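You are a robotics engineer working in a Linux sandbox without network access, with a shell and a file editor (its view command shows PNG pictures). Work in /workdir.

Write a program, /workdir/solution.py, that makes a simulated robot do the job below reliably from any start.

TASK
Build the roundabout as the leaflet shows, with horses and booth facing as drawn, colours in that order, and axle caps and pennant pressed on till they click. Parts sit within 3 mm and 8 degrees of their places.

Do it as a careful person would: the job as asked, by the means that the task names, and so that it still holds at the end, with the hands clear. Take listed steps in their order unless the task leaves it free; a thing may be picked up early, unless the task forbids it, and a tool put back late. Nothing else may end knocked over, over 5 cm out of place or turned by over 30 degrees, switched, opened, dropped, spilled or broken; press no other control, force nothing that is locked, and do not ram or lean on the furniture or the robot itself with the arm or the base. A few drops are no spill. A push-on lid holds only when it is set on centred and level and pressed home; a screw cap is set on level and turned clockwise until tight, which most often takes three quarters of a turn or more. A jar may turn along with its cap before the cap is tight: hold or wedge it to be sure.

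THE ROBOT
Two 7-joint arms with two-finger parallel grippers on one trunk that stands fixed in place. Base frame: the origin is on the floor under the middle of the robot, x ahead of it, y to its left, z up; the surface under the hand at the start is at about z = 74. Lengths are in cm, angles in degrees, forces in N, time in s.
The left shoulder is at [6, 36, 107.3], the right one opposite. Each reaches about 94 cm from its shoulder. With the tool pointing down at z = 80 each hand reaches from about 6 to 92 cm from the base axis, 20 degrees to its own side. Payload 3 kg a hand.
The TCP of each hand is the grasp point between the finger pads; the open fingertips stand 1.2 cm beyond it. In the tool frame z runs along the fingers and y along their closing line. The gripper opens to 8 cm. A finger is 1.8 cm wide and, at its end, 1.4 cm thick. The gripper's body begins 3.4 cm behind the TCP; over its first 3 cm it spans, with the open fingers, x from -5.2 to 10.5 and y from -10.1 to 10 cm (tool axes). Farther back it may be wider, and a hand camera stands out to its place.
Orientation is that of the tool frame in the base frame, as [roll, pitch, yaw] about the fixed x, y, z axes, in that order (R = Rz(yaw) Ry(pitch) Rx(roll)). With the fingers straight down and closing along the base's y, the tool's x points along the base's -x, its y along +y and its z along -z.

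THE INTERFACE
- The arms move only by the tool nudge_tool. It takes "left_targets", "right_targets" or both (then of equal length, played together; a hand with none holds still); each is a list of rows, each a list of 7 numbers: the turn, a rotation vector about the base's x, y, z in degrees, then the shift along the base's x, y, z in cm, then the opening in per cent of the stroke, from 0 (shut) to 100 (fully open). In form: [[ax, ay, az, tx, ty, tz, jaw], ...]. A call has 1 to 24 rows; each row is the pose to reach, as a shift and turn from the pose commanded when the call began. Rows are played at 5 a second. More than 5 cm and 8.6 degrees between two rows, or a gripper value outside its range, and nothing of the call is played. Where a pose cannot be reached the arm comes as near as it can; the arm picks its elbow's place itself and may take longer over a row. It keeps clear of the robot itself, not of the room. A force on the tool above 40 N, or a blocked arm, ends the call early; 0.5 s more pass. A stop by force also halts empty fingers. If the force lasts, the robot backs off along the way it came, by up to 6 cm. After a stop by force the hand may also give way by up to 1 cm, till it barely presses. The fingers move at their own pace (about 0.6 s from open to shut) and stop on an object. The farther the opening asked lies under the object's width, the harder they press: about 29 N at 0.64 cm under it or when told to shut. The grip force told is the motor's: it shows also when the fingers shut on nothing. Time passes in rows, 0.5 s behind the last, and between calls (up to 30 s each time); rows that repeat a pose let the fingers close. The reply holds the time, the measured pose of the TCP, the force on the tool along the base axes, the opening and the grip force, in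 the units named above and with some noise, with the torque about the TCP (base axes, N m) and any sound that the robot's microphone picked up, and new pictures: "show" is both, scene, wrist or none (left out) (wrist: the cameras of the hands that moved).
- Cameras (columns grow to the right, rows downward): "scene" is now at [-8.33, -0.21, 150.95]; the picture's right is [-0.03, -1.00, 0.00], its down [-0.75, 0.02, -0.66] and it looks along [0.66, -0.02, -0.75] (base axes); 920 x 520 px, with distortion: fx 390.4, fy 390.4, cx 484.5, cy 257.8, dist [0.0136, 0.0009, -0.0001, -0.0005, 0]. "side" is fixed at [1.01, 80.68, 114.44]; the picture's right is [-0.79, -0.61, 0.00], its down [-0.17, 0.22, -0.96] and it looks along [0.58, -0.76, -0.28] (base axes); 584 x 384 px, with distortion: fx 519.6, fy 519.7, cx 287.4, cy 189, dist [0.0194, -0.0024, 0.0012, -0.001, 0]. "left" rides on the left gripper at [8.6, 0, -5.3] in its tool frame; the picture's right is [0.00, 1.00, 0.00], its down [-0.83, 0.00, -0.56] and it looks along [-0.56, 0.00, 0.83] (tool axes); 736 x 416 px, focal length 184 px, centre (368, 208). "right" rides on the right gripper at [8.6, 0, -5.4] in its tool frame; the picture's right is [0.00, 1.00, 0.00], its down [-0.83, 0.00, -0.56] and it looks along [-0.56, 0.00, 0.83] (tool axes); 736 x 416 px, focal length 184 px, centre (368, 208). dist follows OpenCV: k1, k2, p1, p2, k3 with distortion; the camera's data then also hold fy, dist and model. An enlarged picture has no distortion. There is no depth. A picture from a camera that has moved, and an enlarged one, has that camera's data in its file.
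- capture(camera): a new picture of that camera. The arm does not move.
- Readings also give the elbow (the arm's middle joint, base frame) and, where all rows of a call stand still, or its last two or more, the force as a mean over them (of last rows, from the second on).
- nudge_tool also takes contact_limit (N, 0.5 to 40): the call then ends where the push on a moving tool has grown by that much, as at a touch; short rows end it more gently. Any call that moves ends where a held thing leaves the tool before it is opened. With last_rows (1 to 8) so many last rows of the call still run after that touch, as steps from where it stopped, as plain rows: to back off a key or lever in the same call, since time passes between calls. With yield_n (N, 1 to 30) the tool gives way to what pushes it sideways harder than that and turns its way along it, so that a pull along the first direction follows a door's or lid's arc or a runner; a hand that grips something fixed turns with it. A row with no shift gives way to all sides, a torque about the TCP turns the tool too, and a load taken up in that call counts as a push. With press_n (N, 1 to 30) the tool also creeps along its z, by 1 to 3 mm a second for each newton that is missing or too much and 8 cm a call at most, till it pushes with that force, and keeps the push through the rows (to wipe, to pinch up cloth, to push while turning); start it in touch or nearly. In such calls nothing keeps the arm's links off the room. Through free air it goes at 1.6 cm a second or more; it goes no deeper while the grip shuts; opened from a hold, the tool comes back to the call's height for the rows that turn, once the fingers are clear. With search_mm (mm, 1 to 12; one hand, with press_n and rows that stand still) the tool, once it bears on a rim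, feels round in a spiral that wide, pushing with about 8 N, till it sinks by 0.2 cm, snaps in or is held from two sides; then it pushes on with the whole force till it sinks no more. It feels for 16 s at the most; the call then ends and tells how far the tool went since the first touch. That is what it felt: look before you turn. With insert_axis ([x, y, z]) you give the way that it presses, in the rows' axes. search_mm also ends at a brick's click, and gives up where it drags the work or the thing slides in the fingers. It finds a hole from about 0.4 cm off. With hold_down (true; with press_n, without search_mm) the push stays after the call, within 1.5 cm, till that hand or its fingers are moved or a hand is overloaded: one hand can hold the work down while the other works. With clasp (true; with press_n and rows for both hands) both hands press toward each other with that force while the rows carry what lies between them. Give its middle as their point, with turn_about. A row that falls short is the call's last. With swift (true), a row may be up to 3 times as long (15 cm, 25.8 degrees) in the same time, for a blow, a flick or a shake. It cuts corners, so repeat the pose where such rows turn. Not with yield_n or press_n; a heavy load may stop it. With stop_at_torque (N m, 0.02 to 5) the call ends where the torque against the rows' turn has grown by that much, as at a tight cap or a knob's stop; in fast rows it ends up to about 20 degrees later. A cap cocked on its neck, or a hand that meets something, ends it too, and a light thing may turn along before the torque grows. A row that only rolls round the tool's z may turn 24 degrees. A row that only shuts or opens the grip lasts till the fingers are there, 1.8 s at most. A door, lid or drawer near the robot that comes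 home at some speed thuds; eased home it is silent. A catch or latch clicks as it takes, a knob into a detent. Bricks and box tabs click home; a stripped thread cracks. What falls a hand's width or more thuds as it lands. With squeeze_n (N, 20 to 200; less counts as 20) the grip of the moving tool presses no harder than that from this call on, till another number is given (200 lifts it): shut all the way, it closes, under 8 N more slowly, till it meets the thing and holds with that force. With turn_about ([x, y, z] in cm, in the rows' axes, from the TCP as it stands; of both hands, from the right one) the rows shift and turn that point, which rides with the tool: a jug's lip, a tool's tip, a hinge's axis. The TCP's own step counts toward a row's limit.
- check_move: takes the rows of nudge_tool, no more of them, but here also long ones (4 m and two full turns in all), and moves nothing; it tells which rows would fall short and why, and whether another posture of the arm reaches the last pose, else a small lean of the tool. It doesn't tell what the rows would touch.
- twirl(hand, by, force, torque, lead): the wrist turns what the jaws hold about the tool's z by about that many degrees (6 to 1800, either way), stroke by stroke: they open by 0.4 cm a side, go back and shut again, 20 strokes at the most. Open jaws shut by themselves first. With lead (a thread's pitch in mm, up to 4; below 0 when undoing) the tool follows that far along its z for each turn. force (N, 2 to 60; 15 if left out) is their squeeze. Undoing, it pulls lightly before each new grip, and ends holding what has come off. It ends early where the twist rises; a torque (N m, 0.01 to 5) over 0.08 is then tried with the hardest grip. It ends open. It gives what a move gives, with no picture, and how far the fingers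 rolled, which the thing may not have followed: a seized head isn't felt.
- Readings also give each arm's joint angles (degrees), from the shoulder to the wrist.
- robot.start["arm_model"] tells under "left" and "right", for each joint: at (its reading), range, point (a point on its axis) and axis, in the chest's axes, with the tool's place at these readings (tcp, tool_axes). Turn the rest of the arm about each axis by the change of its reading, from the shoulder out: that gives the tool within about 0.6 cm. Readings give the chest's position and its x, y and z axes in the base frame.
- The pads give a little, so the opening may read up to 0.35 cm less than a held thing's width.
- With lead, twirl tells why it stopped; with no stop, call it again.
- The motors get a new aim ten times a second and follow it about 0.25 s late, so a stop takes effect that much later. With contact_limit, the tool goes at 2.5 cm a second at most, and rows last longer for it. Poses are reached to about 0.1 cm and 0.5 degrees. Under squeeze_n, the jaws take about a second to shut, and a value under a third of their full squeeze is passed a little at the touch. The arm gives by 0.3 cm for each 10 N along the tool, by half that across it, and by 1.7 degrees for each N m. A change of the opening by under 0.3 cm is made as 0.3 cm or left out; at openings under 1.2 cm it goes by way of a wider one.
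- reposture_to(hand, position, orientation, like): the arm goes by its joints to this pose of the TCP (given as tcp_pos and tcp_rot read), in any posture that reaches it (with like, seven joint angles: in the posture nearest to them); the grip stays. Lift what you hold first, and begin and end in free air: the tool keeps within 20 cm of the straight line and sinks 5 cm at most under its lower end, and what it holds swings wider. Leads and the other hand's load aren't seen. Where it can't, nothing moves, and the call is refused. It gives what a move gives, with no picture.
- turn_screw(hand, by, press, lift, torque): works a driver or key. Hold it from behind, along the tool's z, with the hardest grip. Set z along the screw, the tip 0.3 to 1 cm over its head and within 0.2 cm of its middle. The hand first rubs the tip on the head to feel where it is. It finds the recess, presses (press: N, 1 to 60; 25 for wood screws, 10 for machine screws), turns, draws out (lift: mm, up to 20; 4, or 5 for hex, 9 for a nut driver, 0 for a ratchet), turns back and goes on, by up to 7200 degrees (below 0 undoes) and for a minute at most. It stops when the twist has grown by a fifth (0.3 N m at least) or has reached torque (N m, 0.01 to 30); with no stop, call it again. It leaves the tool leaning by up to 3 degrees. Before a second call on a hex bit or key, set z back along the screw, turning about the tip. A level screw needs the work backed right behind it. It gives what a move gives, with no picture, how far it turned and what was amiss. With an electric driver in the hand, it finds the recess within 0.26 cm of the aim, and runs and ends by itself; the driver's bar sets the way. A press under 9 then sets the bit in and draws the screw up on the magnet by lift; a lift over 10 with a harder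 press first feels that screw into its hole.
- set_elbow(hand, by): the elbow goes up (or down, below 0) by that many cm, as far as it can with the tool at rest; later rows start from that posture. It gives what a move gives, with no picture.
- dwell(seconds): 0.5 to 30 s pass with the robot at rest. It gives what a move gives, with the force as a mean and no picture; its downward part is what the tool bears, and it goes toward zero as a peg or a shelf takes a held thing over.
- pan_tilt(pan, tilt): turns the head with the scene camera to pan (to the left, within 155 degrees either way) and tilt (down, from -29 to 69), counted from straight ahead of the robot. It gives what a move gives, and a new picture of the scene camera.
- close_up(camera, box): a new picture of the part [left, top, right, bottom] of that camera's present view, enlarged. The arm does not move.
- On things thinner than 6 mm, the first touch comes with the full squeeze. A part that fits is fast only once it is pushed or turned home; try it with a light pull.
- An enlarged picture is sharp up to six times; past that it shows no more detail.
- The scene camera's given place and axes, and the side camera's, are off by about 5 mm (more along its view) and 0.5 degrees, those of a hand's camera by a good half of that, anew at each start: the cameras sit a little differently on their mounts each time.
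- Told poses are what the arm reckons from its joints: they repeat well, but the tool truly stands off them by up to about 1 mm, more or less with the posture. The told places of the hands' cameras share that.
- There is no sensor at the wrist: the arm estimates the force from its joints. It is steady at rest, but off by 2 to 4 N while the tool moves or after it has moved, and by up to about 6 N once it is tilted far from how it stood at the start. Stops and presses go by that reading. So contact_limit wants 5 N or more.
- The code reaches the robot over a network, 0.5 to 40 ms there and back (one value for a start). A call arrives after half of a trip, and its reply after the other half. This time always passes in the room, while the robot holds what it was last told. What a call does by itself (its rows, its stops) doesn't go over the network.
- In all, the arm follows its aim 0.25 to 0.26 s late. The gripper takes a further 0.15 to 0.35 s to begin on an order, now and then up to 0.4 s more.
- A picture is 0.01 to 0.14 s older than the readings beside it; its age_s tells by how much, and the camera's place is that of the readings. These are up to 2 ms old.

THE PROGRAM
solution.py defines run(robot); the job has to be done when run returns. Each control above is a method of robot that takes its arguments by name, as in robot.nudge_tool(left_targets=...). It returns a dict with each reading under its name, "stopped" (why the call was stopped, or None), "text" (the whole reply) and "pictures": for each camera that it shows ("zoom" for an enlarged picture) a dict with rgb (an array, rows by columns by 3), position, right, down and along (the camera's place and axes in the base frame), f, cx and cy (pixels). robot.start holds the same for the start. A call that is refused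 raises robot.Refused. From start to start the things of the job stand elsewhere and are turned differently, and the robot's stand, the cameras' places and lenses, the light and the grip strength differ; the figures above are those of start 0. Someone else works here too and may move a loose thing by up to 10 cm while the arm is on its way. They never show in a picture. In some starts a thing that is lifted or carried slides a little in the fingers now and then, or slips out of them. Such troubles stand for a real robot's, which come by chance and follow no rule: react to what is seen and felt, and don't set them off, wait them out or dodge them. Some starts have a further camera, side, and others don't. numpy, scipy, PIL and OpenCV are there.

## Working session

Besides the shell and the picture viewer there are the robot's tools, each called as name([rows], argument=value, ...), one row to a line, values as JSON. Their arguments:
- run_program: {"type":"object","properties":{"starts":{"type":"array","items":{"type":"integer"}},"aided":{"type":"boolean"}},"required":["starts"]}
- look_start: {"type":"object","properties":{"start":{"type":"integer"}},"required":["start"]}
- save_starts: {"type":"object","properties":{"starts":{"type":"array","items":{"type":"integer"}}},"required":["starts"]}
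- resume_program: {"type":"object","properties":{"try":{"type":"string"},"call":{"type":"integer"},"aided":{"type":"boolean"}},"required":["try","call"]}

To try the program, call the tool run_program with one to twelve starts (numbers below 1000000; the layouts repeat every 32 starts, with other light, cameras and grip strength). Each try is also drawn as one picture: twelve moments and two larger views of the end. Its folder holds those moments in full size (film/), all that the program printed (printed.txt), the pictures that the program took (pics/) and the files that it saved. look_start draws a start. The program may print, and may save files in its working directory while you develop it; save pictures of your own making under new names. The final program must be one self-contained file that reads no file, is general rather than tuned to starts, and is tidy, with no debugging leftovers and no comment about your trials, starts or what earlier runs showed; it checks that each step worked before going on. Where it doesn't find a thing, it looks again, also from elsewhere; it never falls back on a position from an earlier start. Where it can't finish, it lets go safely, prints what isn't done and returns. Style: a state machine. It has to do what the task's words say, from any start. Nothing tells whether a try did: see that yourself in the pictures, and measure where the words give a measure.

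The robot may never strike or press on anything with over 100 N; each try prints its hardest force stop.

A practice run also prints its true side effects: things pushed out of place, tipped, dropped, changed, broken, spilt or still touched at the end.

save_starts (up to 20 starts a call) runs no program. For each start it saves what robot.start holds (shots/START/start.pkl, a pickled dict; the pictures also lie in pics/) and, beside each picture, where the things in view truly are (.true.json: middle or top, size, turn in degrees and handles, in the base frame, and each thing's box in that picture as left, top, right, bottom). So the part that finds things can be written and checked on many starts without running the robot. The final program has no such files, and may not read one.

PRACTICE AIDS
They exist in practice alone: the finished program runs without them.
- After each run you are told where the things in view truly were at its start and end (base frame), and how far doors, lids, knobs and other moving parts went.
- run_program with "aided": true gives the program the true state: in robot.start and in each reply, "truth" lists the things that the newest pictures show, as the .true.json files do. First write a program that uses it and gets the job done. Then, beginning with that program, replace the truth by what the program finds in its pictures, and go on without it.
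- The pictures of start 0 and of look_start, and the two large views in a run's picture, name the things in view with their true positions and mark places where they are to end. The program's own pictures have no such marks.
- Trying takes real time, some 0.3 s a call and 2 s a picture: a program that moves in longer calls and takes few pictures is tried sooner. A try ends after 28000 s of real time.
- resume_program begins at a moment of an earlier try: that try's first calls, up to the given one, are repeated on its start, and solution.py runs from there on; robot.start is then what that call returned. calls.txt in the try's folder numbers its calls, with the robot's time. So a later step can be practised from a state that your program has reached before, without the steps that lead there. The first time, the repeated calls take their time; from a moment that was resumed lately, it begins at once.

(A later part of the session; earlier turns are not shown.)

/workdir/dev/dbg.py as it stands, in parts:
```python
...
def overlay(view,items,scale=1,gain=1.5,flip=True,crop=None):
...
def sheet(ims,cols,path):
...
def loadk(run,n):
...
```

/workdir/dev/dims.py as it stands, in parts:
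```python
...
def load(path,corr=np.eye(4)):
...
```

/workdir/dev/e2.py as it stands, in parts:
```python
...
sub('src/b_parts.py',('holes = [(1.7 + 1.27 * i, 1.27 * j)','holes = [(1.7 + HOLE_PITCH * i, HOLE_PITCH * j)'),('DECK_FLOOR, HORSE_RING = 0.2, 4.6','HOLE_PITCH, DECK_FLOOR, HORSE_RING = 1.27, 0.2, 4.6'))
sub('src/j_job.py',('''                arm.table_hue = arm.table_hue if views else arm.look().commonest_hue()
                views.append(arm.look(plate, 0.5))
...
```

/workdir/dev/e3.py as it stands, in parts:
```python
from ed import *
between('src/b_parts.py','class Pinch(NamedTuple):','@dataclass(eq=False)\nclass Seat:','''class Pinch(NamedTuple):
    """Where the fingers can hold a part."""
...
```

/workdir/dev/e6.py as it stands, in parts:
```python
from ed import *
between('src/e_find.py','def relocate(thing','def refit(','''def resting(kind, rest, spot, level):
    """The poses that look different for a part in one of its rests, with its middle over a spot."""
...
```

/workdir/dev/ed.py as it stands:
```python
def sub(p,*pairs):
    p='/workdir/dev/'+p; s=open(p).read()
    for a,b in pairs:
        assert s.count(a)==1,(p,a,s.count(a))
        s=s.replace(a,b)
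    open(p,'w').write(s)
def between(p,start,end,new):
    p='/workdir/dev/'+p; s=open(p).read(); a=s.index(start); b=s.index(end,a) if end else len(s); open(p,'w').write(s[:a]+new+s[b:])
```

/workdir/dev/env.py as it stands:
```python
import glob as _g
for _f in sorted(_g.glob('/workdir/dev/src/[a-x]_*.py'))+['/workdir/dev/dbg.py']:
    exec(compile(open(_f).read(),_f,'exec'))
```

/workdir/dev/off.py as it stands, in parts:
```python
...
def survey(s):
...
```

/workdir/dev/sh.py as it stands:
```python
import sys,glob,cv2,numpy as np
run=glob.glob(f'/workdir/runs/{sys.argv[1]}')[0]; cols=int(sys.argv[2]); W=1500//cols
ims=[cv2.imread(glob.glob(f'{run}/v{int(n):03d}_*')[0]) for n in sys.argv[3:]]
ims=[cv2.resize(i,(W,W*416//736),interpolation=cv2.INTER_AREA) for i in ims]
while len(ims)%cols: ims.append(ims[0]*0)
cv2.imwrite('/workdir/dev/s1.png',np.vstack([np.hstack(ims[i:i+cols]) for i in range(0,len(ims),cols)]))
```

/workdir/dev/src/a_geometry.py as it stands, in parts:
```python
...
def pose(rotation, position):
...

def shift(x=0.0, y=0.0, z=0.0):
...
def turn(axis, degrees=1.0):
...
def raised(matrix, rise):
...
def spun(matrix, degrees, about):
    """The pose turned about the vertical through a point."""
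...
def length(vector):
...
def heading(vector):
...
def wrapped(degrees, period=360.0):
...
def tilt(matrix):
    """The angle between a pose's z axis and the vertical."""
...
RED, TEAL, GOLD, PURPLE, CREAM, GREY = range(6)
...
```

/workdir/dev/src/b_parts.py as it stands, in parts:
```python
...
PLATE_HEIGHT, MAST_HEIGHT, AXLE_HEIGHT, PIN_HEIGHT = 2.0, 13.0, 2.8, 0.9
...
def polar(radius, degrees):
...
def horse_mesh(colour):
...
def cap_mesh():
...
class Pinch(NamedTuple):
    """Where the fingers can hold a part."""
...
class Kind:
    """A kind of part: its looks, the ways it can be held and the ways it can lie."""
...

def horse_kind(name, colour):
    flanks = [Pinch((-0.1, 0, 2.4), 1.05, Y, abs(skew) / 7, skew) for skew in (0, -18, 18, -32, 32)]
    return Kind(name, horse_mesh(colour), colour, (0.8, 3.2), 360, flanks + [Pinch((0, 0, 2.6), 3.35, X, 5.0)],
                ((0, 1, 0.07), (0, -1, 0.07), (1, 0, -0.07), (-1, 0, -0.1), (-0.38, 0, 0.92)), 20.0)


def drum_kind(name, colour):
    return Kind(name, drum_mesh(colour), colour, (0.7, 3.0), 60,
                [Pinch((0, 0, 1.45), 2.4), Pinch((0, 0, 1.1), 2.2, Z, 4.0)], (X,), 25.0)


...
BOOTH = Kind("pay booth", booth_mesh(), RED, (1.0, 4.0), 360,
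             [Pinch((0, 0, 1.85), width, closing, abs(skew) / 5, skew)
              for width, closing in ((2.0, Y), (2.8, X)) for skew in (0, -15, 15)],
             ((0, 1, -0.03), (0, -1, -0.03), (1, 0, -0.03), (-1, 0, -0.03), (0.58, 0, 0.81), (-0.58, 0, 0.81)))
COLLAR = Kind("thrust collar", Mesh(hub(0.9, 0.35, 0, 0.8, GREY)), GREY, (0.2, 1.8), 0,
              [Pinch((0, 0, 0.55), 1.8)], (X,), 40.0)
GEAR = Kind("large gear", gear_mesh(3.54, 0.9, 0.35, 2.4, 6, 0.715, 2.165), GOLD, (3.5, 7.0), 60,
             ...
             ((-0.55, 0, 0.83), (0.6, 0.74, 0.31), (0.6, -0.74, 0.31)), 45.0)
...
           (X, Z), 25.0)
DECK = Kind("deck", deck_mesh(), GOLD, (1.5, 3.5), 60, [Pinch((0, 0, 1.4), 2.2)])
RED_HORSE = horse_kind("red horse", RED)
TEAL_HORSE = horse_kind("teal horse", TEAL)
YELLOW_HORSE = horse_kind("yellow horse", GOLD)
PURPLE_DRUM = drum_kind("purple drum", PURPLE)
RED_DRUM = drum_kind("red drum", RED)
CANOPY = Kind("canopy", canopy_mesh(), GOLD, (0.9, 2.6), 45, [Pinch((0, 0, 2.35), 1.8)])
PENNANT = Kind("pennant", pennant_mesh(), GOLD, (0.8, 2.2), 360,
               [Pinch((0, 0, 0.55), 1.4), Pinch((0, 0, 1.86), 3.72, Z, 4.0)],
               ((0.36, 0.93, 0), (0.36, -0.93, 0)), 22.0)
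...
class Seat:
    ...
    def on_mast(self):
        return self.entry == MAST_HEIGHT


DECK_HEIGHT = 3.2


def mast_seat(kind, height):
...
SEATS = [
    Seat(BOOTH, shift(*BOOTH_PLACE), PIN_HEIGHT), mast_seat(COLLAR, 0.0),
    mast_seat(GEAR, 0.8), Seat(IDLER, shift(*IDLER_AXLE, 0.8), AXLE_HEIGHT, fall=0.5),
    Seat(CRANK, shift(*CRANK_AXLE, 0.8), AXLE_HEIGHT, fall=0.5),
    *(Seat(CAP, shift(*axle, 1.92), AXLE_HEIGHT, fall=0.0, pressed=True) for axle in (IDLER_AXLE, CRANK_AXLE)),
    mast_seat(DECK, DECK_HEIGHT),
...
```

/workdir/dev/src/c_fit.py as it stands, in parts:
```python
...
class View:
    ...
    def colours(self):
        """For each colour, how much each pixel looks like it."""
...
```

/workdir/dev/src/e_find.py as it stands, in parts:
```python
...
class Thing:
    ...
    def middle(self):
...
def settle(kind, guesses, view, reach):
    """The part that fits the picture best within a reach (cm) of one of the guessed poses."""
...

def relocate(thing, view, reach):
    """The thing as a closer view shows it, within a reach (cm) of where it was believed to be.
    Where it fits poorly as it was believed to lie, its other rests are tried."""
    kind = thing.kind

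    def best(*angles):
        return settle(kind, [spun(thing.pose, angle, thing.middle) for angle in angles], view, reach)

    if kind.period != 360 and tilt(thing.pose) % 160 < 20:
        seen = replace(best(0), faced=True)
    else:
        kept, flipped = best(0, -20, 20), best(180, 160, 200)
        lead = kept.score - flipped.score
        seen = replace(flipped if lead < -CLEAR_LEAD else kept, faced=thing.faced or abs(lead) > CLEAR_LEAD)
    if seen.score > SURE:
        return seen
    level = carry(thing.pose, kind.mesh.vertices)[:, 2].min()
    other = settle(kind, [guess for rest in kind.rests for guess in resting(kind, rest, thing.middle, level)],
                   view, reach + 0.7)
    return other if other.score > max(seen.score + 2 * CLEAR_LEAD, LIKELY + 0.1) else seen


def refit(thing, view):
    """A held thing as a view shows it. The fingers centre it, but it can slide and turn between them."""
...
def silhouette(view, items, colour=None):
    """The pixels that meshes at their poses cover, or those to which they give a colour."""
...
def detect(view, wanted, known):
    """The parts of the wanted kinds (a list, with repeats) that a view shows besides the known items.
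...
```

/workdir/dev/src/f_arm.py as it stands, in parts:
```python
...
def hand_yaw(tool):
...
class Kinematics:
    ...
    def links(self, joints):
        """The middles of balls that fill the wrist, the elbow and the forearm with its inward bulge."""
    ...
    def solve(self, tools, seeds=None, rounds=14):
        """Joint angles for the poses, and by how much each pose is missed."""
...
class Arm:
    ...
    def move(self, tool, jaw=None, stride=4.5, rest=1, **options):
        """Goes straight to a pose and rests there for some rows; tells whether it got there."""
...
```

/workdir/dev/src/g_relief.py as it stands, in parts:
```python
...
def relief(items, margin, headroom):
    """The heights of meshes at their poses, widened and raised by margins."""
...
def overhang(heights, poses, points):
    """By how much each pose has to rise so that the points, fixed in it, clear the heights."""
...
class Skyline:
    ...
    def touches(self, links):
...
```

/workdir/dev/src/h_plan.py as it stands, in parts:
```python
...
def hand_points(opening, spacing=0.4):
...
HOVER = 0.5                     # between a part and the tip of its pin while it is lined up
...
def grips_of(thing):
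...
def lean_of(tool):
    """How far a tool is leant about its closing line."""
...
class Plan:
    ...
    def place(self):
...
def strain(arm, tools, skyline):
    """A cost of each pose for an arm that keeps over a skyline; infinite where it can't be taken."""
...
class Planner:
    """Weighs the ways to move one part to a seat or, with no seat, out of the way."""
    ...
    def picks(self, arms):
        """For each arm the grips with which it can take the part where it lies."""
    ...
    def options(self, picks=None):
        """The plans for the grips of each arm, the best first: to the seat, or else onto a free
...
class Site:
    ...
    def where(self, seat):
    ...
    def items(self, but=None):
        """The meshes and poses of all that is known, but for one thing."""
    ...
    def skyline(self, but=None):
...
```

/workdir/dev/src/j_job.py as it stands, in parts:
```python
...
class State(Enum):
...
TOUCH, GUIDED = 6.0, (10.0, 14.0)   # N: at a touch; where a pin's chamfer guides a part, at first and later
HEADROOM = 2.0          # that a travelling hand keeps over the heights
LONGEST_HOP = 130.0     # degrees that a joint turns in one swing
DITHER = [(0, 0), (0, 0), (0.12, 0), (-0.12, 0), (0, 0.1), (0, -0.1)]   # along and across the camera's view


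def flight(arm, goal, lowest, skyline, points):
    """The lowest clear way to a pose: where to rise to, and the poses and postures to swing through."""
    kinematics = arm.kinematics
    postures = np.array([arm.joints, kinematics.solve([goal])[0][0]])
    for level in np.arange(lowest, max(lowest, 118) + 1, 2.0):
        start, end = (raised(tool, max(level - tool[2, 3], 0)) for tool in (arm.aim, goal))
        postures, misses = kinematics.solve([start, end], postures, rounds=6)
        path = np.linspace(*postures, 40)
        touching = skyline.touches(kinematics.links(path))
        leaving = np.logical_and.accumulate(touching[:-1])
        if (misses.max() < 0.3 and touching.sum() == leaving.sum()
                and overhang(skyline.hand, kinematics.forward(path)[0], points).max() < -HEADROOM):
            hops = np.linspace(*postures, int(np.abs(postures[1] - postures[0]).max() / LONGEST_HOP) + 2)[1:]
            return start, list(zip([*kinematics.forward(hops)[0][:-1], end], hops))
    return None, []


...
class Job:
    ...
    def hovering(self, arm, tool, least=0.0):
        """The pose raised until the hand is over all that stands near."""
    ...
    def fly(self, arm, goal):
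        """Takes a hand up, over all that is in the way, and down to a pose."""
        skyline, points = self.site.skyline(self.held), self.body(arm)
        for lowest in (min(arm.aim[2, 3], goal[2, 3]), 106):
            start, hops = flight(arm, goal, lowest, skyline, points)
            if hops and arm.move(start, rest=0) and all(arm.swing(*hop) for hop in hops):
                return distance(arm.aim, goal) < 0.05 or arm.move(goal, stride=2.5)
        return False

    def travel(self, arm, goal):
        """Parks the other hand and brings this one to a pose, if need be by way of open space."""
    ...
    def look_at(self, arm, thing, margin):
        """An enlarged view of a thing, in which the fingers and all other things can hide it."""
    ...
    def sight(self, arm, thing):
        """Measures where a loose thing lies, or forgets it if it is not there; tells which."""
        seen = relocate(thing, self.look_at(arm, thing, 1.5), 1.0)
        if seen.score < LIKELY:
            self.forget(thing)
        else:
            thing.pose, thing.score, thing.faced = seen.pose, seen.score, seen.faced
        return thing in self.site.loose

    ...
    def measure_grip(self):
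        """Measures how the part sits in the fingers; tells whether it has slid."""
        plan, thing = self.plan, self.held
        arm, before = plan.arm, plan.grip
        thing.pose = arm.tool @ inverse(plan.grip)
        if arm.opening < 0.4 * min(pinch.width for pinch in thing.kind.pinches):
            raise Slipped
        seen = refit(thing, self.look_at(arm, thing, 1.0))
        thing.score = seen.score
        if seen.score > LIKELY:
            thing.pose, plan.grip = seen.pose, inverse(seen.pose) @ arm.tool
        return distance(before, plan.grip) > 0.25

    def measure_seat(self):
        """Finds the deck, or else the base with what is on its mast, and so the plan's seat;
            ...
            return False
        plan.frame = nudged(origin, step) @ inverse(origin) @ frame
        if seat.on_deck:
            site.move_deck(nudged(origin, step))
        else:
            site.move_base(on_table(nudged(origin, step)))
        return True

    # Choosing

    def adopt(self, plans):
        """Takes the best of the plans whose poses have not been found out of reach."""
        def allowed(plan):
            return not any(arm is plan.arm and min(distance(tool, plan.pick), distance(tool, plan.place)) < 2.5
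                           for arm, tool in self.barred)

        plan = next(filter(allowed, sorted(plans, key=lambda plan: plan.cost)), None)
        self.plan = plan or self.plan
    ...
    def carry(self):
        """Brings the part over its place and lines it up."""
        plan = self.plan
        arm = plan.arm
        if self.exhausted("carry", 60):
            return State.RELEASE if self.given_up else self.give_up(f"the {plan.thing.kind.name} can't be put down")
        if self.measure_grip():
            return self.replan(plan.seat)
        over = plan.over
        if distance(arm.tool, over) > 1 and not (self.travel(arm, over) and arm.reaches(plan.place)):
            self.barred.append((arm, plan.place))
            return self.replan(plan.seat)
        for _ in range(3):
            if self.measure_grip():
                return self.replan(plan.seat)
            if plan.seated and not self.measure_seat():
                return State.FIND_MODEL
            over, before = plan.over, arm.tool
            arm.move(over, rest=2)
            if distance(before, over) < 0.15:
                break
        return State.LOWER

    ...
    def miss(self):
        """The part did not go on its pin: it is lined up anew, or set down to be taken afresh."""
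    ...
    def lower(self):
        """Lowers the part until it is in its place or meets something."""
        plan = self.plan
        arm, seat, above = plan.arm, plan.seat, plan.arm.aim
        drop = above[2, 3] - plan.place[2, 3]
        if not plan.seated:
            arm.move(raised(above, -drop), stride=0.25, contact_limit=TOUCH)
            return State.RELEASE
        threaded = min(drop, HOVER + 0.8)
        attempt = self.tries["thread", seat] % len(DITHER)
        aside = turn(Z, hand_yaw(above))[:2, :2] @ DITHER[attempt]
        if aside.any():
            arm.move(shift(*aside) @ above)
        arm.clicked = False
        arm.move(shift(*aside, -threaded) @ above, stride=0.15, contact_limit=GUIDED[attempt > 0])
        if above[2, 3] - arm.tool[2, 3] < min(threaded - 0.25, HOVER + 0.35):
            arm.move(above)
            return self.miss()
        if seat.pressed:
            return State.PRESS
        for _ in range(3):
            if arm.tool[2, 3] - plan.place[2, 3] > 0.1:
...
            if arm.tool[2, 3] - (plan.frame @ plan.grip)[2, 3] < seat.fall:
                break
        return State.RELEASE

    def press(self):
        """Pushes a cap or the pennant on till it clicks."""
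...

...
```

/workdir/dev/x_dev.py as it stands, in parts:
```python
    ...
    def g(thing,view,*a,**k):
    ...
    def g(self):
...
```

```bash
cd /workdir/dev && sed -n '/^\[251\]/,/^\[288\]/p' ../runs/024_start9/log.txt | cut -c1-170; cp ../runs/024_start5/v091_seat.jpg ../runs/024_start9/v991_x.jpg;  cp ../runs/024_start5/v090*.jpg ../runs/024_start9/v990_x.jpg; python sh.py 024_start9 3 48 49 50 51 52 53 54 990 991
```

```text
[251] choose->APPROACH red horse right seat c0.8 w1.05 pick [ 70.2  -35.67  76.83] y-2 l-38 place [69.2   7.82 82.23] y-90 l-38 (0.6s)
   #46 relocate red horse 0.78 moved [0.1  0.16 0.   0.   0.   0.55] at [ 70.02 -35.51  74.  ] yaw 179.0 tilt 0.0 
[257] approach->GRASP red horse right seat c-1.2 w1.05 pick [ 70.3  -35.51  76.83] y-1 l-38 place [69.2   7.82 82.23] y-90 l-38 (0.7s)
[261] grasp->CARRY open 0.94 F [ 0.2 -1.1  1.2] off  (0.0s)
   #47 refit red horse 0.73 moved [ 0.   -0.04  0.   -0.18  0.   -0.15] at [ 70.01 -35.56  76.  ] yaw 179.0 tilt 0.2 
   call 264 reposture_to REFUSED it found no way there; nothing moved right [69.  8. 89.]
   #48 refit red horse 0.77 moved [ 0.01 -0.1  -0.19 -2.31  0.23  0.35] at [69.22  8.   80.43] yaw 90.5 tilt 2.3 
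[273] carry->CARRY  (2.3s)
   #49 refit red horse 0.76 moved [-0.    0.    0.    0.04  0.04  0.  ] at [69.22  8.   80.43] yaw 90.5 tilt 2.3 
   #50 refit red horse 0.76 moved [-0.    0.    0.    0.02  0.03  0.  ] at [69.22  8.   80.44] yaw 90.5 tilt 2.3 
   #51 seat [ 0.01  0.05  0.04 -0.15 -0.2   0.07] 0.86
   #52 refit red horse 0.75 moved [-0.    0.    0.    0.02  0.06  0.01] at [69.2   8.12 80.67] yaw 90.5 tilt 0.5 
   #53 seat [-0.03  0.01 -0.    0.04 -0.09  0.04] 0.85
[284] lower->RELEASE open 0.94 F [-0.8  0.8 10.9] off [0.05 0.07 0.26] (0.0s)
   TRUTH call 286: red horse at [76.6  5.3 74.6] unknown
   #54 relocate red horse 0.20 moved [ 0.4  -0.22  0.    0.    0.   -0.08] at [69.63  8.03 79.46] yaw 90.4 tilt 0.0 
[288] choose->APPROACH red horse left seat c3.0 w1.05 SKEW-18 pick [53.93 13.36 76.83] y-140 l-38 place [69.16  8.25 82.29] y90 l-38 (0.3s)
```

View /workdir/dev/s1.png

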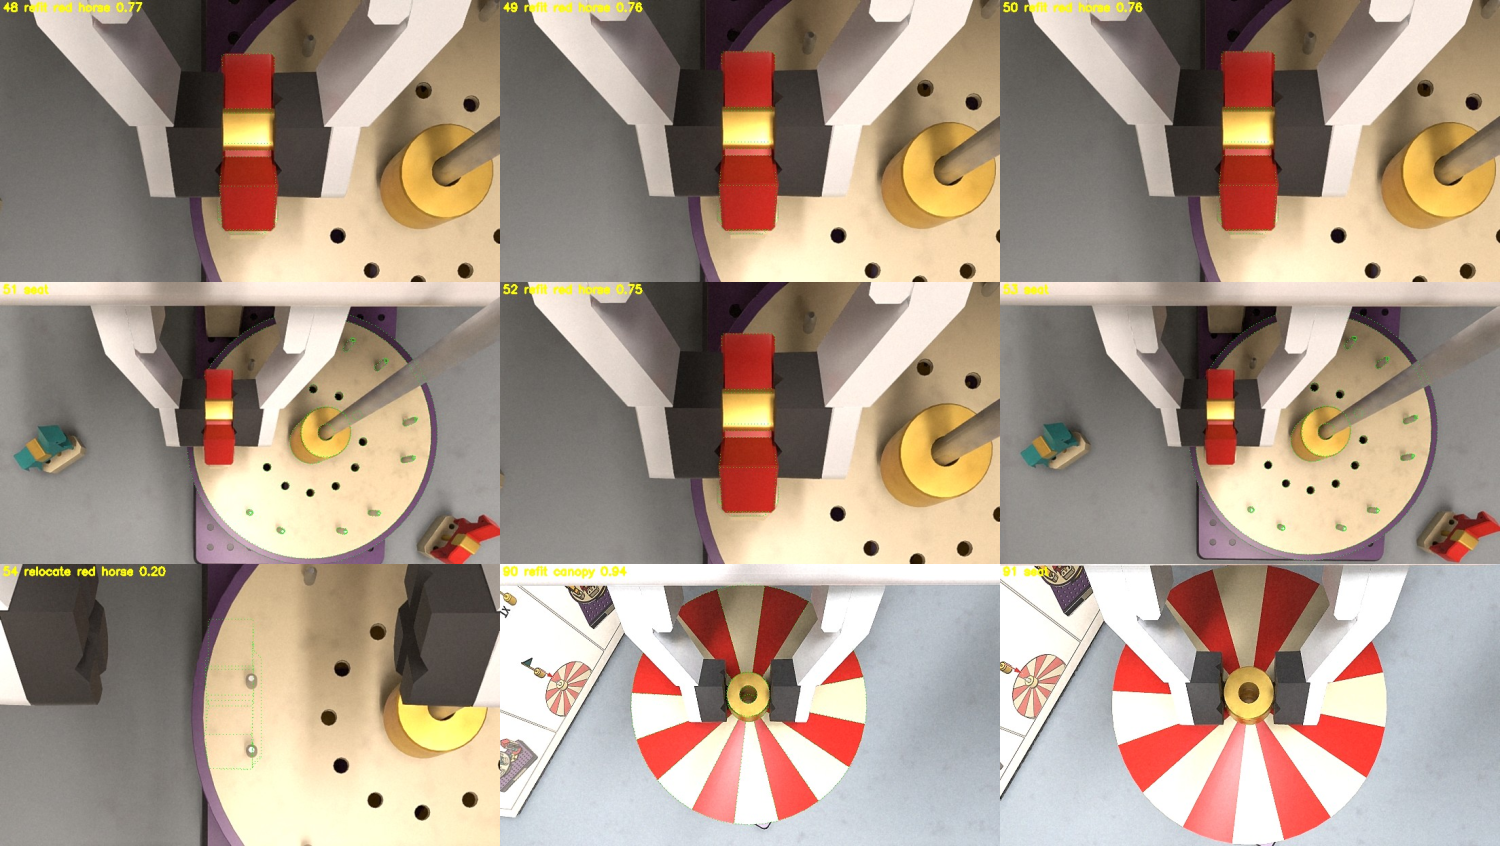

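```bash
cd /workdir/dev && rm ../runs/024_start9/v99*; cat > t44.py <<'E'
from off import *
site=survey(9); v=loadk('024_start9',60); known=[( (lambda o:o.mesh if isinstance(o,Kind) else o)(globals()[n]),w) for n,w in v.items]; v.screens=[]
t=detect(v,[RED_HORSE],known)[0]; print(t.pose.round(2),t.score)
for s in SEATS[:9]:
    site.fitted[s]=Thing(s.kind,site.where(s))
site.loose=[o for o in site.loose if o.kind in(TEAL_HORSE,YELLOW_HORSE,PURPLE_DRUM,RED_DRUM,CANOPY,PENNANT)]+[t]
print([(o.kind.name,o.middle[:2].round(1)) for o in site.loose if length(o.middle-t.middle)<14])
pickle.dump(t.pose,open('h9.pkl','wb'))
for lone in (0,1):
  if lone: site.loose=[t]
  P=Planner(site,t,SEATS[9]); g=grips_of(t); tl=t.pose@g.tools
  h=np.maximum(P.tight,relief([t.item],.12,.06)); ov=overhang(h,tl,hand_points(3.35+.7)); ov2=overhang(relief([t.item],.12,.06),tl,hand_points(3.35+.7))
  for arm in site.arms:
    K=arm.kinematics; j,m=K.solve(tl); st=strain(arm,tl,P.skyline); seen=set()
    for k in np.argsort(ov):
        key=(round(wrapped(hand_yaw(tl[k]))),round(lean_of(tl[k])))
        if m[k]<.3 and key not in seen and ov[k]<1.5: seen.add(key); print(arm.side,key,f'over {ov[k]:.2f} own {ov2[k]:.2f} strain {st[k]:.1f}')
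  print(len(P.options()),{a.side:len(g.costs) for a,g in P.picks(site.arms).items()})
E
python t44.py
```

```text
detected 18 0.770577187133555 ['pennant']
[[-0.96 -0.03 -0.28 77.15]
 [-0.28  0.07  0.96  3.44]
 [-0.01  1.   -0.07 74.77]
 [ 0.    0.    0.    1.  ]] 0.721385017222838
[('teal horse', array([79.9,  7.9])), ('red horse', array([76.6,  5.3]))]
0 {'left': 0, 'right': 0}
left (106, 10) over 0.89 own -3.29 strain inf
left (-74, -10) over 0.89 own -3.29 strain 0.4
left (106, 0) over 1.18 own -3.66 strain inf
left (-74, 0) over 1.18 own -3.66 strain 0.0
0 {'left': 0, 'right': 0}
```

```bash
cd /workdir/dev && python - <<'E'
from ed import *
sub('src/b_parts.py',("""    flanks = [Pinch((-0.1, 0, 2.4), 1.05, Y, abs(skew) / 7, skew) for skew in (0, -18, 18, -32, 32)]
    return Kind(name, horse_mesh(colour), colour, (0.8, 3.2), 360, flanks + [Pinch((0, 0, 2.6), 3.35, X, 5.0)],
""","""    pinches = [*askew(Pinch((-0.1, 0, 2.4), 1.05, Y), 18, 32), Pinch((0, 0, 2.6), 3.35, X, 5.0),
               *askew(Pinch((-0.2, 0, 1.46), 2.92, Z, 6.0), 20)]
    return Kind(name, horse_mesh(colour), colour, (0.8, 3.2), 360, pinches,
"""),("""def horse_kind(name, colour):
""",'''def askew(pinch, *angles):
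    """A pinch on flat faces, and the same with the fingers coming down askew by each angle."""
    return [pinch] + [pinch._replace(cost=pinch.cost + angle / 6, skew=sign * angle)
                      for angle in angles for sign in (-1, 1)]


def horse_kind(name, colour):
'''),("""             [Pinch((0, 0, 1.85), width, closing, abs(skew) / 5, skew)
              for width, closing in ((2.0, Y), (2.8, X)) for skew in (0, -15, 15)],
""","""             [*askew(Pinch((0, 0, 1.85), 2.0, Y), 15), *askew(Pinch((0, 0, 1.85), 2.8, X), 15),
              Pinch((0, 0, 2.14), 4.28, Z, 6.0)],
"""),("[Pinch((0, 0, 0.55), 1.8)], (X,), 40.0)","[Pinch((0, 0, 0.55), 1.8), *askew(Pinch((0, 0, 0.4), 0.8, Z, 4.0), 20)], (X,), 40.0)"),
("""CAP = Kind("axle cap", cap_mesh(), TEAL, (0.7, 2.0), 0, [Pinch((0, 0, 0.6), 1.3), Pinch((0, 0, 0.35), 1.3, cost=1.0)],
           (X, Z), 25.0)""","""CAP = Kind("axle cap", cap_mesh(), TEAL, (0.7, 2.0), 0,
           [Pinch((0, 0, 0.6), 1.3), Pinch((0, 0, 0.35), 1.3, cost=1.0), *askew(Pinch((0, 0, 0.55), 1.1, Z, 4.0), 20)],
           (X, Z), 25.0)"""),
("[Pinch((0, 0, 1.45), 2.4), Pinch((0, 0, 1.1), 2.2, Z, 4.0)]","[Pinch((0, 0, 1.45), 2.4), *askew(Pinch((0, 0, 1.1), 2.2, Z, 4.0), 20)]"))
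sub('src/j_job.py',("""            if plan.seated and not self.measure_seat():
                return State.FIND_MODEL
            over, before = plan.over, arm.tool
""","""            if plan.seated and not self.measure_seat():
                return State.LOWER if self.peer_round() else State.FIND_MODEL
            over, before = plan.over, arm.tool
"""),("""    # Choosing
""",'''    def peer_round(self):
        """Measures a seat that the held part hides from beside it, and comes back over it."""
        plan = self.plan
        arm = plan.arm
        aside = shift(*polar(-9, arm.kinematics.bearing(plan.over[:3, 3]))) @ plan.over
        return self.travel(arm, self.hovering(arm, aside)) and self.measure_seat() and self.travel(arm, plan.over)

    # Choosing
'''))
between('src/j_job.py','''        threaded = min(drop, HOVER + 0.8)''','''    def press(self):''','''        attempt, unloaded = self.tries["thread", seat] % len(DITHER), arm.force[2]
        aside = turn(Z, hand_yaw(above))[:2, :2] @ DITHER[attempt]
        if aside.any():
            arm.move(shift(*aside) @ above)
        threaded, arm.clicked = shift(*aside, -min(drop - 0.05, HOVER + 0.8)) @ above, False
        arm.move(threaded, stride=0.15, contact_limit=GUIDED[attempt > 0])
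        bearing = arm.tool[2, 3] - threaded[2, 3] > 0.12 and arm.force[2] > unloaded + TOUCH
        if (above[2, 3] - arm.tool[2, 3] < HOVER + 0.35 or (bearing and not seat.pressed)
                or (seat.on_two_pins and self.measure_grip())):
            arm.move(above)
            return self.miss()
        if seat.pressed:
            return State.PRESS
        for _ in range(3):
            if arm.tool[2, 3] - plan.place[2, 3] > 0.1:
                arm.move(raised(arm.aim, plan.place[2, 3] - arm.aim[2, 3]), stride=0.45, contact_limit=TOUCH + 2)
            if arm.tool[2, 3] - (plan.frame @ plan.grip)[2, 3] < seat.fall:
                break
        return State.RELEASE

''')
sub('src/b_parts.py',("""        return self.entry == MAST_HEIGHT
""","""        return self.entry == MAST_HEIGHT

    @property
    def on_two_pins(self):
        return self.on_deck or self.kind is BOOTH
"""))
E
python t44.py | tail -8; python brief.py '024_start4' '024_start6' '024_start7' '024_start13' | cut -c1-170 | grep -v "table c" | awk 'NR<=70'
```

```text
left (-74, -10) over 0.89 own -3.29 strain 0.4
left (106, 10) over 0.89 own -3.29 strain inf
left (-74, 0) over 1.18 own -3.66 strain 0.0
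left (106, 0) over 1.18 own -3.66 strain inf
left (-164, -20) over 1.48 own -0.71 strain inf
right (-164, -10) over 0.11 own -0.83 strain inf
right (-164, -20) over 1.48 own -0.71 strain inf
0 {'left': 0, 'right': 0}
== 024_start4
   #1 detect 18/18 [('pennant', 0.7, [87.9, -20.9], 90)]
[35] >> pay booth right seat c0.0 w2.8 pick [ 57.45 -14.22 76.31] y173 l-10 place [69.03 -0.3 78.31] y0 l-10 (0.4s)
  [45] approach->CHOOSE (1.5s)
[94] >> large gear left seat c2.0 w1.8 pick [53.3 28.35 76.39] y65 l-46 place [64.64 7.77 79.19] y-105 l-46 (1.1s)
   call 106 reposture_to REFUSED it found no way there; nothing moved left [64. 8. 96.]
[121] >> idler gear right seat c1.8 w1.3 pick [ 74.91 -19.67 75.73] y20 l-10 place [64.71 2.48 78.53] y-60 l-10 (0.6s)
   TRUTH call 125: idler gear at [ 78.4 -22.3 74.6] unknown
   TRUTH call 126: idler gear at [ 80.9 -24.2 74.5] unknown
   #19 relocate idler gear 0.12 moved [ 0.61 -0.68 -0. 0. 0. -1. ] at [ 75.52 -20.35 74. ] yaw 78.9 tilt 0.0
  [128] approach->SEARCH (0.5s)
   #20 detect 1/1 [('idler gear', 0.78, [79.9, -23.9], 180)]
   #21 relocate idler gear 0.88 moved [ 1.01 -0.28 -1.1 -177.46 29.46 -0.72] at [ 80.9 -24.16 73.99] yaw 81.2 tilt 0.0 UNFACED
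  [144] approach->CHOOSE (1.5s)
[404] >> teal horse left seat c1.8 w1.05 pick [46.77 0.57 76.83] y34 l-38 place [67.23 11.87 82.27] y-30 l-38 (1.6s)
   call 416 reposture_to REFUSED it found no way there; nothing moved left [67. 12. 97.]
[432] >> teal horse right seat c5.8 w1.05 SKEW-32 pick [74.38 -4.4 77.11] y-56 l-38 place [62.19 4.14 82.53] y150 l-38 (0.3s)
   call 446 reposture_to REFUSED it found no way there; nothing moved right [69. -1. 90.]
   call 448 reposture_to REFUSED it found no way there; nothing moved right [ 69. 0. 103.]
[578] >> pennant left seat c1.1 w1.4 pick [47.93 -0.11 75.35] y-162 l0 place [64.68 8.02 89.6 ] y-75 l0 (0.3s)
   #109 relocate pennant 0.85 moved [-0.03 0.11 -0. 0. 0. 19.31] at [47.9 -0.01 74. ] yaw -157.8 tilt 0.0
   #113 relocate pennant 0.74 moved [ 0.01 -0.09 -0. 0. 0. -21.82] at [64.72 7.91 88.27] yaw -111.4 tilt 0.0
[604] >> pennant left seat c1.1 w1.4 pick [64.72 7.91 89.62] y-96 l0 place [64.68 8.04 89.6 ] y-75 l0 (0.4s)
   call 613: {'heard': 'pop'} [([64.67, 7.85, 91.68], [0.6, 0.9, 0.5])]
   #115 refit pennant 0.89 moved [ 0.01 0.1 -0.06 0.66 -0.67 19.82] at [64.7 7.99 90.29] yaw -90.6 tilt 1.0
  [614] carry->CARRY (1.0s)
   #121 relocate pennant 0.73 moved [ -0.04 -0.14 0. 0. 0. -20.97] at [64.67 7.89 88.25] yaw -110.7 tilt 0.0
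[628] >> pennant left seat c1.1 w1.4 pick [64.67 7.89 89.6 ] y-96 l0 place [64.67 8.04 89.6 ] y-75 l0 (0.3s)
   #122 relocate pennant 0.76 moved [ 0. 0.01 0. 0. 0. 20.36] at [64.68 7.9 88.25] yaw -90.3 tilt 0.0
   call 637: {'heard': 'pop'} [([64.64, 7.82, 91.53], [0.1, 0.4, 2.5])]
   #128 relocate pennant 0.74 moved [ -0.02 -0.07 0. 0. 0. -19.4 ] at [64.68 7.91 88.23] yaw -108.9 tilt 0.0
[651] >> pennant left seat c1.1 w1.4 pick [64.68 7.91 89.58] y-94 l0 place [64.62 8.08 89.6 ] y-75 l0 (0.3s)
   #129 relocate pennant 0.74 moved [-0.02 0.01 0. 0. 0. 19.99] at [64.66 7.92 88.23] yaw -88.9 tilt 0.0
   call 660: {'heard': 'pop'} [([64.58, 7.93, 91.57], [1.7, 1.1, 1.9])]
   #130 refit pennant 0.87 moved [-0.02 0.09 -0.03 0.53 -0.66 11.15] at [64.57 8.08 90.19] yaw -77.9 tilt 0.7
  [661] carry->CARRY (0.9s)
  [676] choose->INSPECT (0.0s)
  elbow-wall 11.989999999999995 cpu 122.716184362
  snaps 6
== 024_start6
  [37] rehearse->CHOOSE ['red drum'] (14.9s)
  [67] approach->CHOOSE (1.3s)
[211] >> axle cap right seat c1.8 w1.3 pick [ 77.22 -23.62 75.57] y-75 l-20 place [69.71 -2.46 79.49] y-30 l-20 (1.1s)
  [221] grasp->CHOOSE open 1.99 F [-1.1 -0.2 0.8] off (0.0s)
[221] >> axle cap right seat c1.8 w1.3 pick [ 77.2 -23.61 75.57] y-75 l-20 place [69.71 -2.46 79.49] y-30 l-20 (1.1s)
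   #37 relocate axle cap 0.11 moved [ 0.88 -0.82 -0. 0. 0. -0.01] at [ 78.07 -24.41 74. ] yaw 0.0 tilt 0.0
  [226] approach->SEARCH (0.3s)
   #38 detect 1/1 [('axle cap', 0.86, [80.9, -32.5], 0)]
[258] >> axle cap left seat c2.1 w1.3 pick [64.72 15.23 75.4 ] y-105 l0 place [69.72 -5.51 79.32] y-75 l0 (0.6s)
   #46 refit axle cap 0.90 moved [-0. 0.01 -0.43 -0.15 0.05 -0.27] at [69.75 -5.48 78.93] yaw 29.7 tilt 0.3
  [276] carry->CARRY (1.0s)
[290] >> deck left seat c0.7 w2.2 pick [78.62 24.69 75.81] y121 l-46 place [69.56 2.88 81. ] y-135 l-46 (0.7s)
   #53 refit deck 0.82 moved [ 0. -0.04 -0.53 1.04 0.44 -0.21] at [69.71 2.99 88.95] yaw 30.0 tilt 1.2
  [306] carry->CARRY (6.0s)
   #58 seat [-0.02 0.04 0. -0.02 -0.01 0. ] 0.53
[319] >> red horse right seat c0.4 w1.05 pick [ 58.85 -12.15 76.83] y-110 l-38 place [74.32 2.79 82.23] y-90 l-38 (1.3s)
  [326] approach->APPROACH red horse left seat c0.6 w1.05 pick [ 58.91 -11.74 76.83] y69 l-38 place [74.32 3.14 82.23] y90 l-38 (0.7s)
[399] >> yellow horse right seat c0.5 w1.05 pick [ 70.02 -12.6 76.83] y-83 l-38 place [71.81 -1.08 82.26] y-150 l-38 (0.7s)
   call 412: stop 3 (right hand): the held thing left the tool; the comma {} [([69.95, -12.67, 90.77], [0.7, 0.9, 1.6])]
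  [412] recover->SEARCH (0.0s)
   TRUTH call 413: yellow horse at [ 69.5 -17.8 75.6] unknown
   #77 detect 1/1 [('yellow horse', 0.85, [69.5, -17.8], 87)]
[512] >> purple drum right seat c0.6 w2.4 pick [59.08 -4.11 75.88] y150 l-38 place [69.85 2.94 83.08] y-45 l-38 (1.0s)
   call 525 reposture_to REFUSED it found no way there; nothing moved right [70. 3. 97.]
   call 527 reposture_to REFUSED it found no way there; nothing moved right [ 70. 3. 106.]
   #100 refit purple drum 0.89 moved [-0.1 0.11 -0.24 2.11 1.91 3.48] at [69.57 3.16 89.22] yaw -146.3 tilt 3.1
  [536] carry->CARRY (2.3s)
   call 539 reposture_to REFUSED it found no way there; nothing moved right [73. 2. 96.]
   call 541 reposture_to REFUSED it found no way there; nothing moved right [ 74. 4. 103.]
[630] >> pennant left seat c1.1 w1.4 pick [47.83 -0.09 75.35] y-169 l0 place [69.67 3.06 89.6 ] y-75 l0 (0.4s)
```

```bash
cd /workdir/dev && cat > t44.py <<'E'
from off import *
site=survey(9); t=Thing(RED_HORSE,pickle.load(open('h9.pkl','rb')))
for s in SEATS[:9]:
    site.fitted[s]=Thing(s.kind,site.where(s))
site.loose=[t]
P=Planner(site,t,SEATS[9]); g=grips_of(t); g=g[g.widths==2.92]
tl=np.array([spun(t.pose,s,t.middle)@x for s,x in zip(g.skews,g.tools)])
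h=np.maximum(P.tight,relief([t.item],.12,.06)); ov=overhang(h,tl,hand_points(2.92+.7))
for arm in site.arms:
    K=arm.kinematics; j,m=K.solve(tl); st=strain(arm,tl,P.skyline); seen=set(); T=P.skyline.touches(K.links(j))
    for k in np.argsort(ov):
        key=(round(wrapped(hand_yaw(tl[k]))),round(lean_of(tl[k])))
        if m[k]<.3 and key not in seen and ov[k]<.5: seen.add(key); print(arm.side,key,f'over {ov[k]:.2f} strain {st[k]:.1f}',np.flatnonzero(T[k]),j[k].round())
for n in (109,113,121,128):
    v=loadk('024_start4',n); t=v.thing
    print(n,[ (round(r.score,3),round(heading(r.pose[:,0]))) for r in [settle(t.kind,[spun(t.pose,a,t.middle)],v,1.0) for a in(0,-20,20,180)]],round(heading(t.pose[:,0])))
E
python t44.py; python sh.py 024_start4 3 109 113 115
```

```text
109 [(np.float64(0.83), -178), (np.float64(0.802), 164), (np.float64(0.853), -158), (np.float64(0.758), 3)] -177
113 [(np.float64(0.712), -86), (np.float64(0.739), -111), (np.float64(0.724), -68), (np.float64(0.662), 93)] -90
121 [(np.float64(0.724), -90), (np.float64(0.727), -111), (np.float64(0.65), -70), (np.float64(0.668), 91)] -90
128 [(np.float64(0.703), -87), (np.float64(0.735), -109), (np.float64(0.732), -70), (np.float64(0.65), 93)] -90
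```

View /workdir/dev/s1.png

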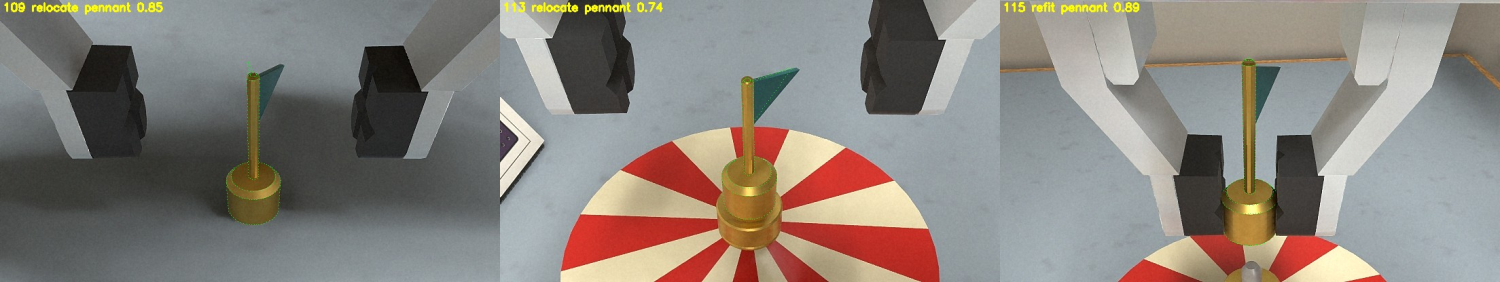

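```bash
cd /workdir/dev && python - <<'E'
from ed import *
sub('src/b_parts.py',("Pinch((-0.2, 0, 1.46), 2.92, Z, 6.0)","Pinch((-0.6, 0, 1.46), 2.92, Z, 6.0)"))
sub('src/e_find.py',("""def relocate(thing, view, reach):""",'''def flagged(thing, view):
    """The thing; a standing pennant is turned so that its flag covers the teal in a view."""
    if thing.kind is not PENNANT or tilt(thing.pose) > 20:
        return thing
    teal = view.colours[TEAL] - 0.4
    where = thing.pose
    for spins in (range(0, 360, 10), range(-8, 9, 2)):
        where = max((where @ turn(Z, spin) for spin in spins),
                    key=lambda trial: teal[silhouette(view, [(PENNANT.mesh, trial)], TEAL) > 0].sum())
    return replace(thing, pose=where, faced=True)


def relocate(thing, view, reach):'''))
sub('src/j_job.py',("seen = relocate(thing, self.look_at(arm, thing, 1.5), 1.0)","view = self.look_at(arm, thing, 1.5)\n        seen = flagged(relocate(thing, view, 1.0), view)"),
("seen = refit(thing, self.look_at(arm, thing, 1.0))","view = self.look_at(arm, thing, 1.0)\n        seen = refit(thing, view)"),
("def flight(arm, goal, lowest, skyline, points):","def flight(arm, goal, lowest, hop, skyline, points):"),
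('''"""The lowest clear way to a pose: where to rise to, and the poses and postures to swing through."""''',
'''"""The lowest clear way to a pose: where to rise to, and the poses and postures to swing
    through, in which no joint turns by more than a hop (degrees) from one to the next."""'''),
("max() / LONGEST_HOP)","max() / hop)"),
("LONGEST_HOP = 130.0     # degrees that a joint turns in one swing\n",""),
("""        for lowest in (min(arm.aim[2, 3], goal[2, 3]), 106):
            start, hops = flight(arm, goal, lowest, skyline, points)
""","""        low = min(arm.aim[2, 3], goal[2, 3])
        for lowest, hop in ((low, 130), (low, 45), (106, 45)):
            start, hops = flight(arm, goal, lowest, hop, skyline, points)
"""))
E
python t44.py | grep -v '^1[012]'; cat > t45.py <<'E'
from env import *
import re
ims=[]
for run in sorted(glob.glob('/workdir/runs/02[24]*')):
    for l in open(run+'/log.txt'):
        m=re.match(r'\s+#(\d+) (relocate|refit) pennant',l)
        if m:
            v=loadk(run[14:],int(m[1])); t=Thing(PENNANT,v.pic['found'])
            if tilt(t.pose)<20:
                t0=time.time(); r=flagged(t,v); print(run[14:],m[1],m[2],round(heading(t.pose[:,0])),round(heading(r.pose[:,0])),end=' | ')
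                if '024_start4' in run and len(ims)<6: ims.append(overlay(v,[r.item],1,1.3,crop=240))
sheet(ims,6,'s1.png'); print(time.time()-t0)
E
python t45.py | cut -c1-2500
```

```text
left (16, 0) over -0.03 strain 0.0 [] [18. 67.  9. 60. -6. 51. 40.]
left (-164, 0) over -0.03 strain 0.0 [] [  18.   67.    9.   60.   -6.   51. -140.]
left (-164, -10) over 0.09 strain inf [ 1  4 12] [  20.   62.    5.   71.  -13.   37. -132.]
right (-164, -10) over 0.09 strain inf [12] [  28.   80.    7.   37.  -16.   55. -159.]
022_start0 131 refit -30 -26 | 022_start0 132 relocate -26 -28 | 022_start0 133 relocate -37 -39 | 022_start0 134 refit -37 -37 | 022_start0 135 refit -90 -90 | 022_start0 137 refit -90 -90 | 022_start0 138 refit -90 -90 | 022_start0 140 refit -90 -90 | 022_start0 141 refit -90 -90 | 022_start0 143 refit -90 -90 | 022_start0 144 refit -90 -90 | 022_start0 146 refit -90 -90 | 022_start0 147 refit -90 -90 | 022_start0 149 refit -90 -92 | 022_start0 150 refit -90 -90 | 022_start0 152 refit -90 -90 | 022_start0 153 refit 0 0 | 022_start0 154 relocate 0 2 | 022_start0 155 relocate 0 16 | 022_start0 156 refit 0 14 | 022_start0 157 refit -90 -76 | 022_start0 159 relocate -90 -86 | 022_start1 120 refit -179 179 | 022_start1 121 relocate 166 164 | 022_start1 122 relocate 163 163 | 022_start1 123 refit 163 177 | 022_start1 124 refit -90 -76 | 022_start1 126 relocate -89 -85 | 022_start10 9 relocate -165 -165 | 022_start2 105 refit -179 179 | 022_start2 106 relocate 169 169 | 022_start2 107 relocate 167 169 | 022_start2 108 refit 167 -179 | 022_start2 109 refit -91 -77 | 022_start2 111 relocate -90 -76 | 024_start13 122 refit -59 -52 | 024_start13 123 relocate -75 -75 | 024_start13 124 relocate -75 -75 | 024_start13 125 refit -75 -75 | 024_start13 126 refit -90 -90 |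 024_start13 128 relocate -90 -92 | 024_start4 107 refit -180 -174 | 024_start4 108 relocate -177 -177 | 024_start4 109 relocate -158 172 | 024_start4 110 refit -158 172 | 024_start4 111 refit -89 -119 | 024_start4 113 relocate -111 -117 | 024_start4 114 relocate -110 -118 | 024_start4 115 refit -91 -119 | 024_start4 116 refit -91 -119 | 024_start4 117 refit -91 -119 | 024_start4 119 refit -90 -118 | 024_start4 121 relocate -111 -117 | 024_start4 122 relocate -90 -116 | 024_start4 123 refit -90 -120 | 024_start4 124 refit -90 -118 | 024_start4 126 refit -90 -118 | 024_start4 128 relocate -109 -115 | 024_start4 129 relocate -89 -115 | 024_start4 130 refit -78 -118 | 024_start4 131 refit -78 -118 | 024_start4 132 refit -90 -130 | 024_start4 134 relocate -88 -126 | 024_start6 117 refit -180 -178 | 024_start6 118 relocate 176 174 | 024_start6 119 relocate 175 171 | 024_start6 120 refit 175 171 | 024_start6 121 refit -90 -94 | 024_start6 123 relocate -87 -91 | 024_start7 103 refit -29 -29 | 024_start7 104 relocate -45 -45 | 024_start7 105 relocate -48 -48 | 024_start7 106 refit -48 -20 | 024_start7 107 refit -90 -90 | 024_start7 109 relocate -92 -92 | 0.4048480987548828
```

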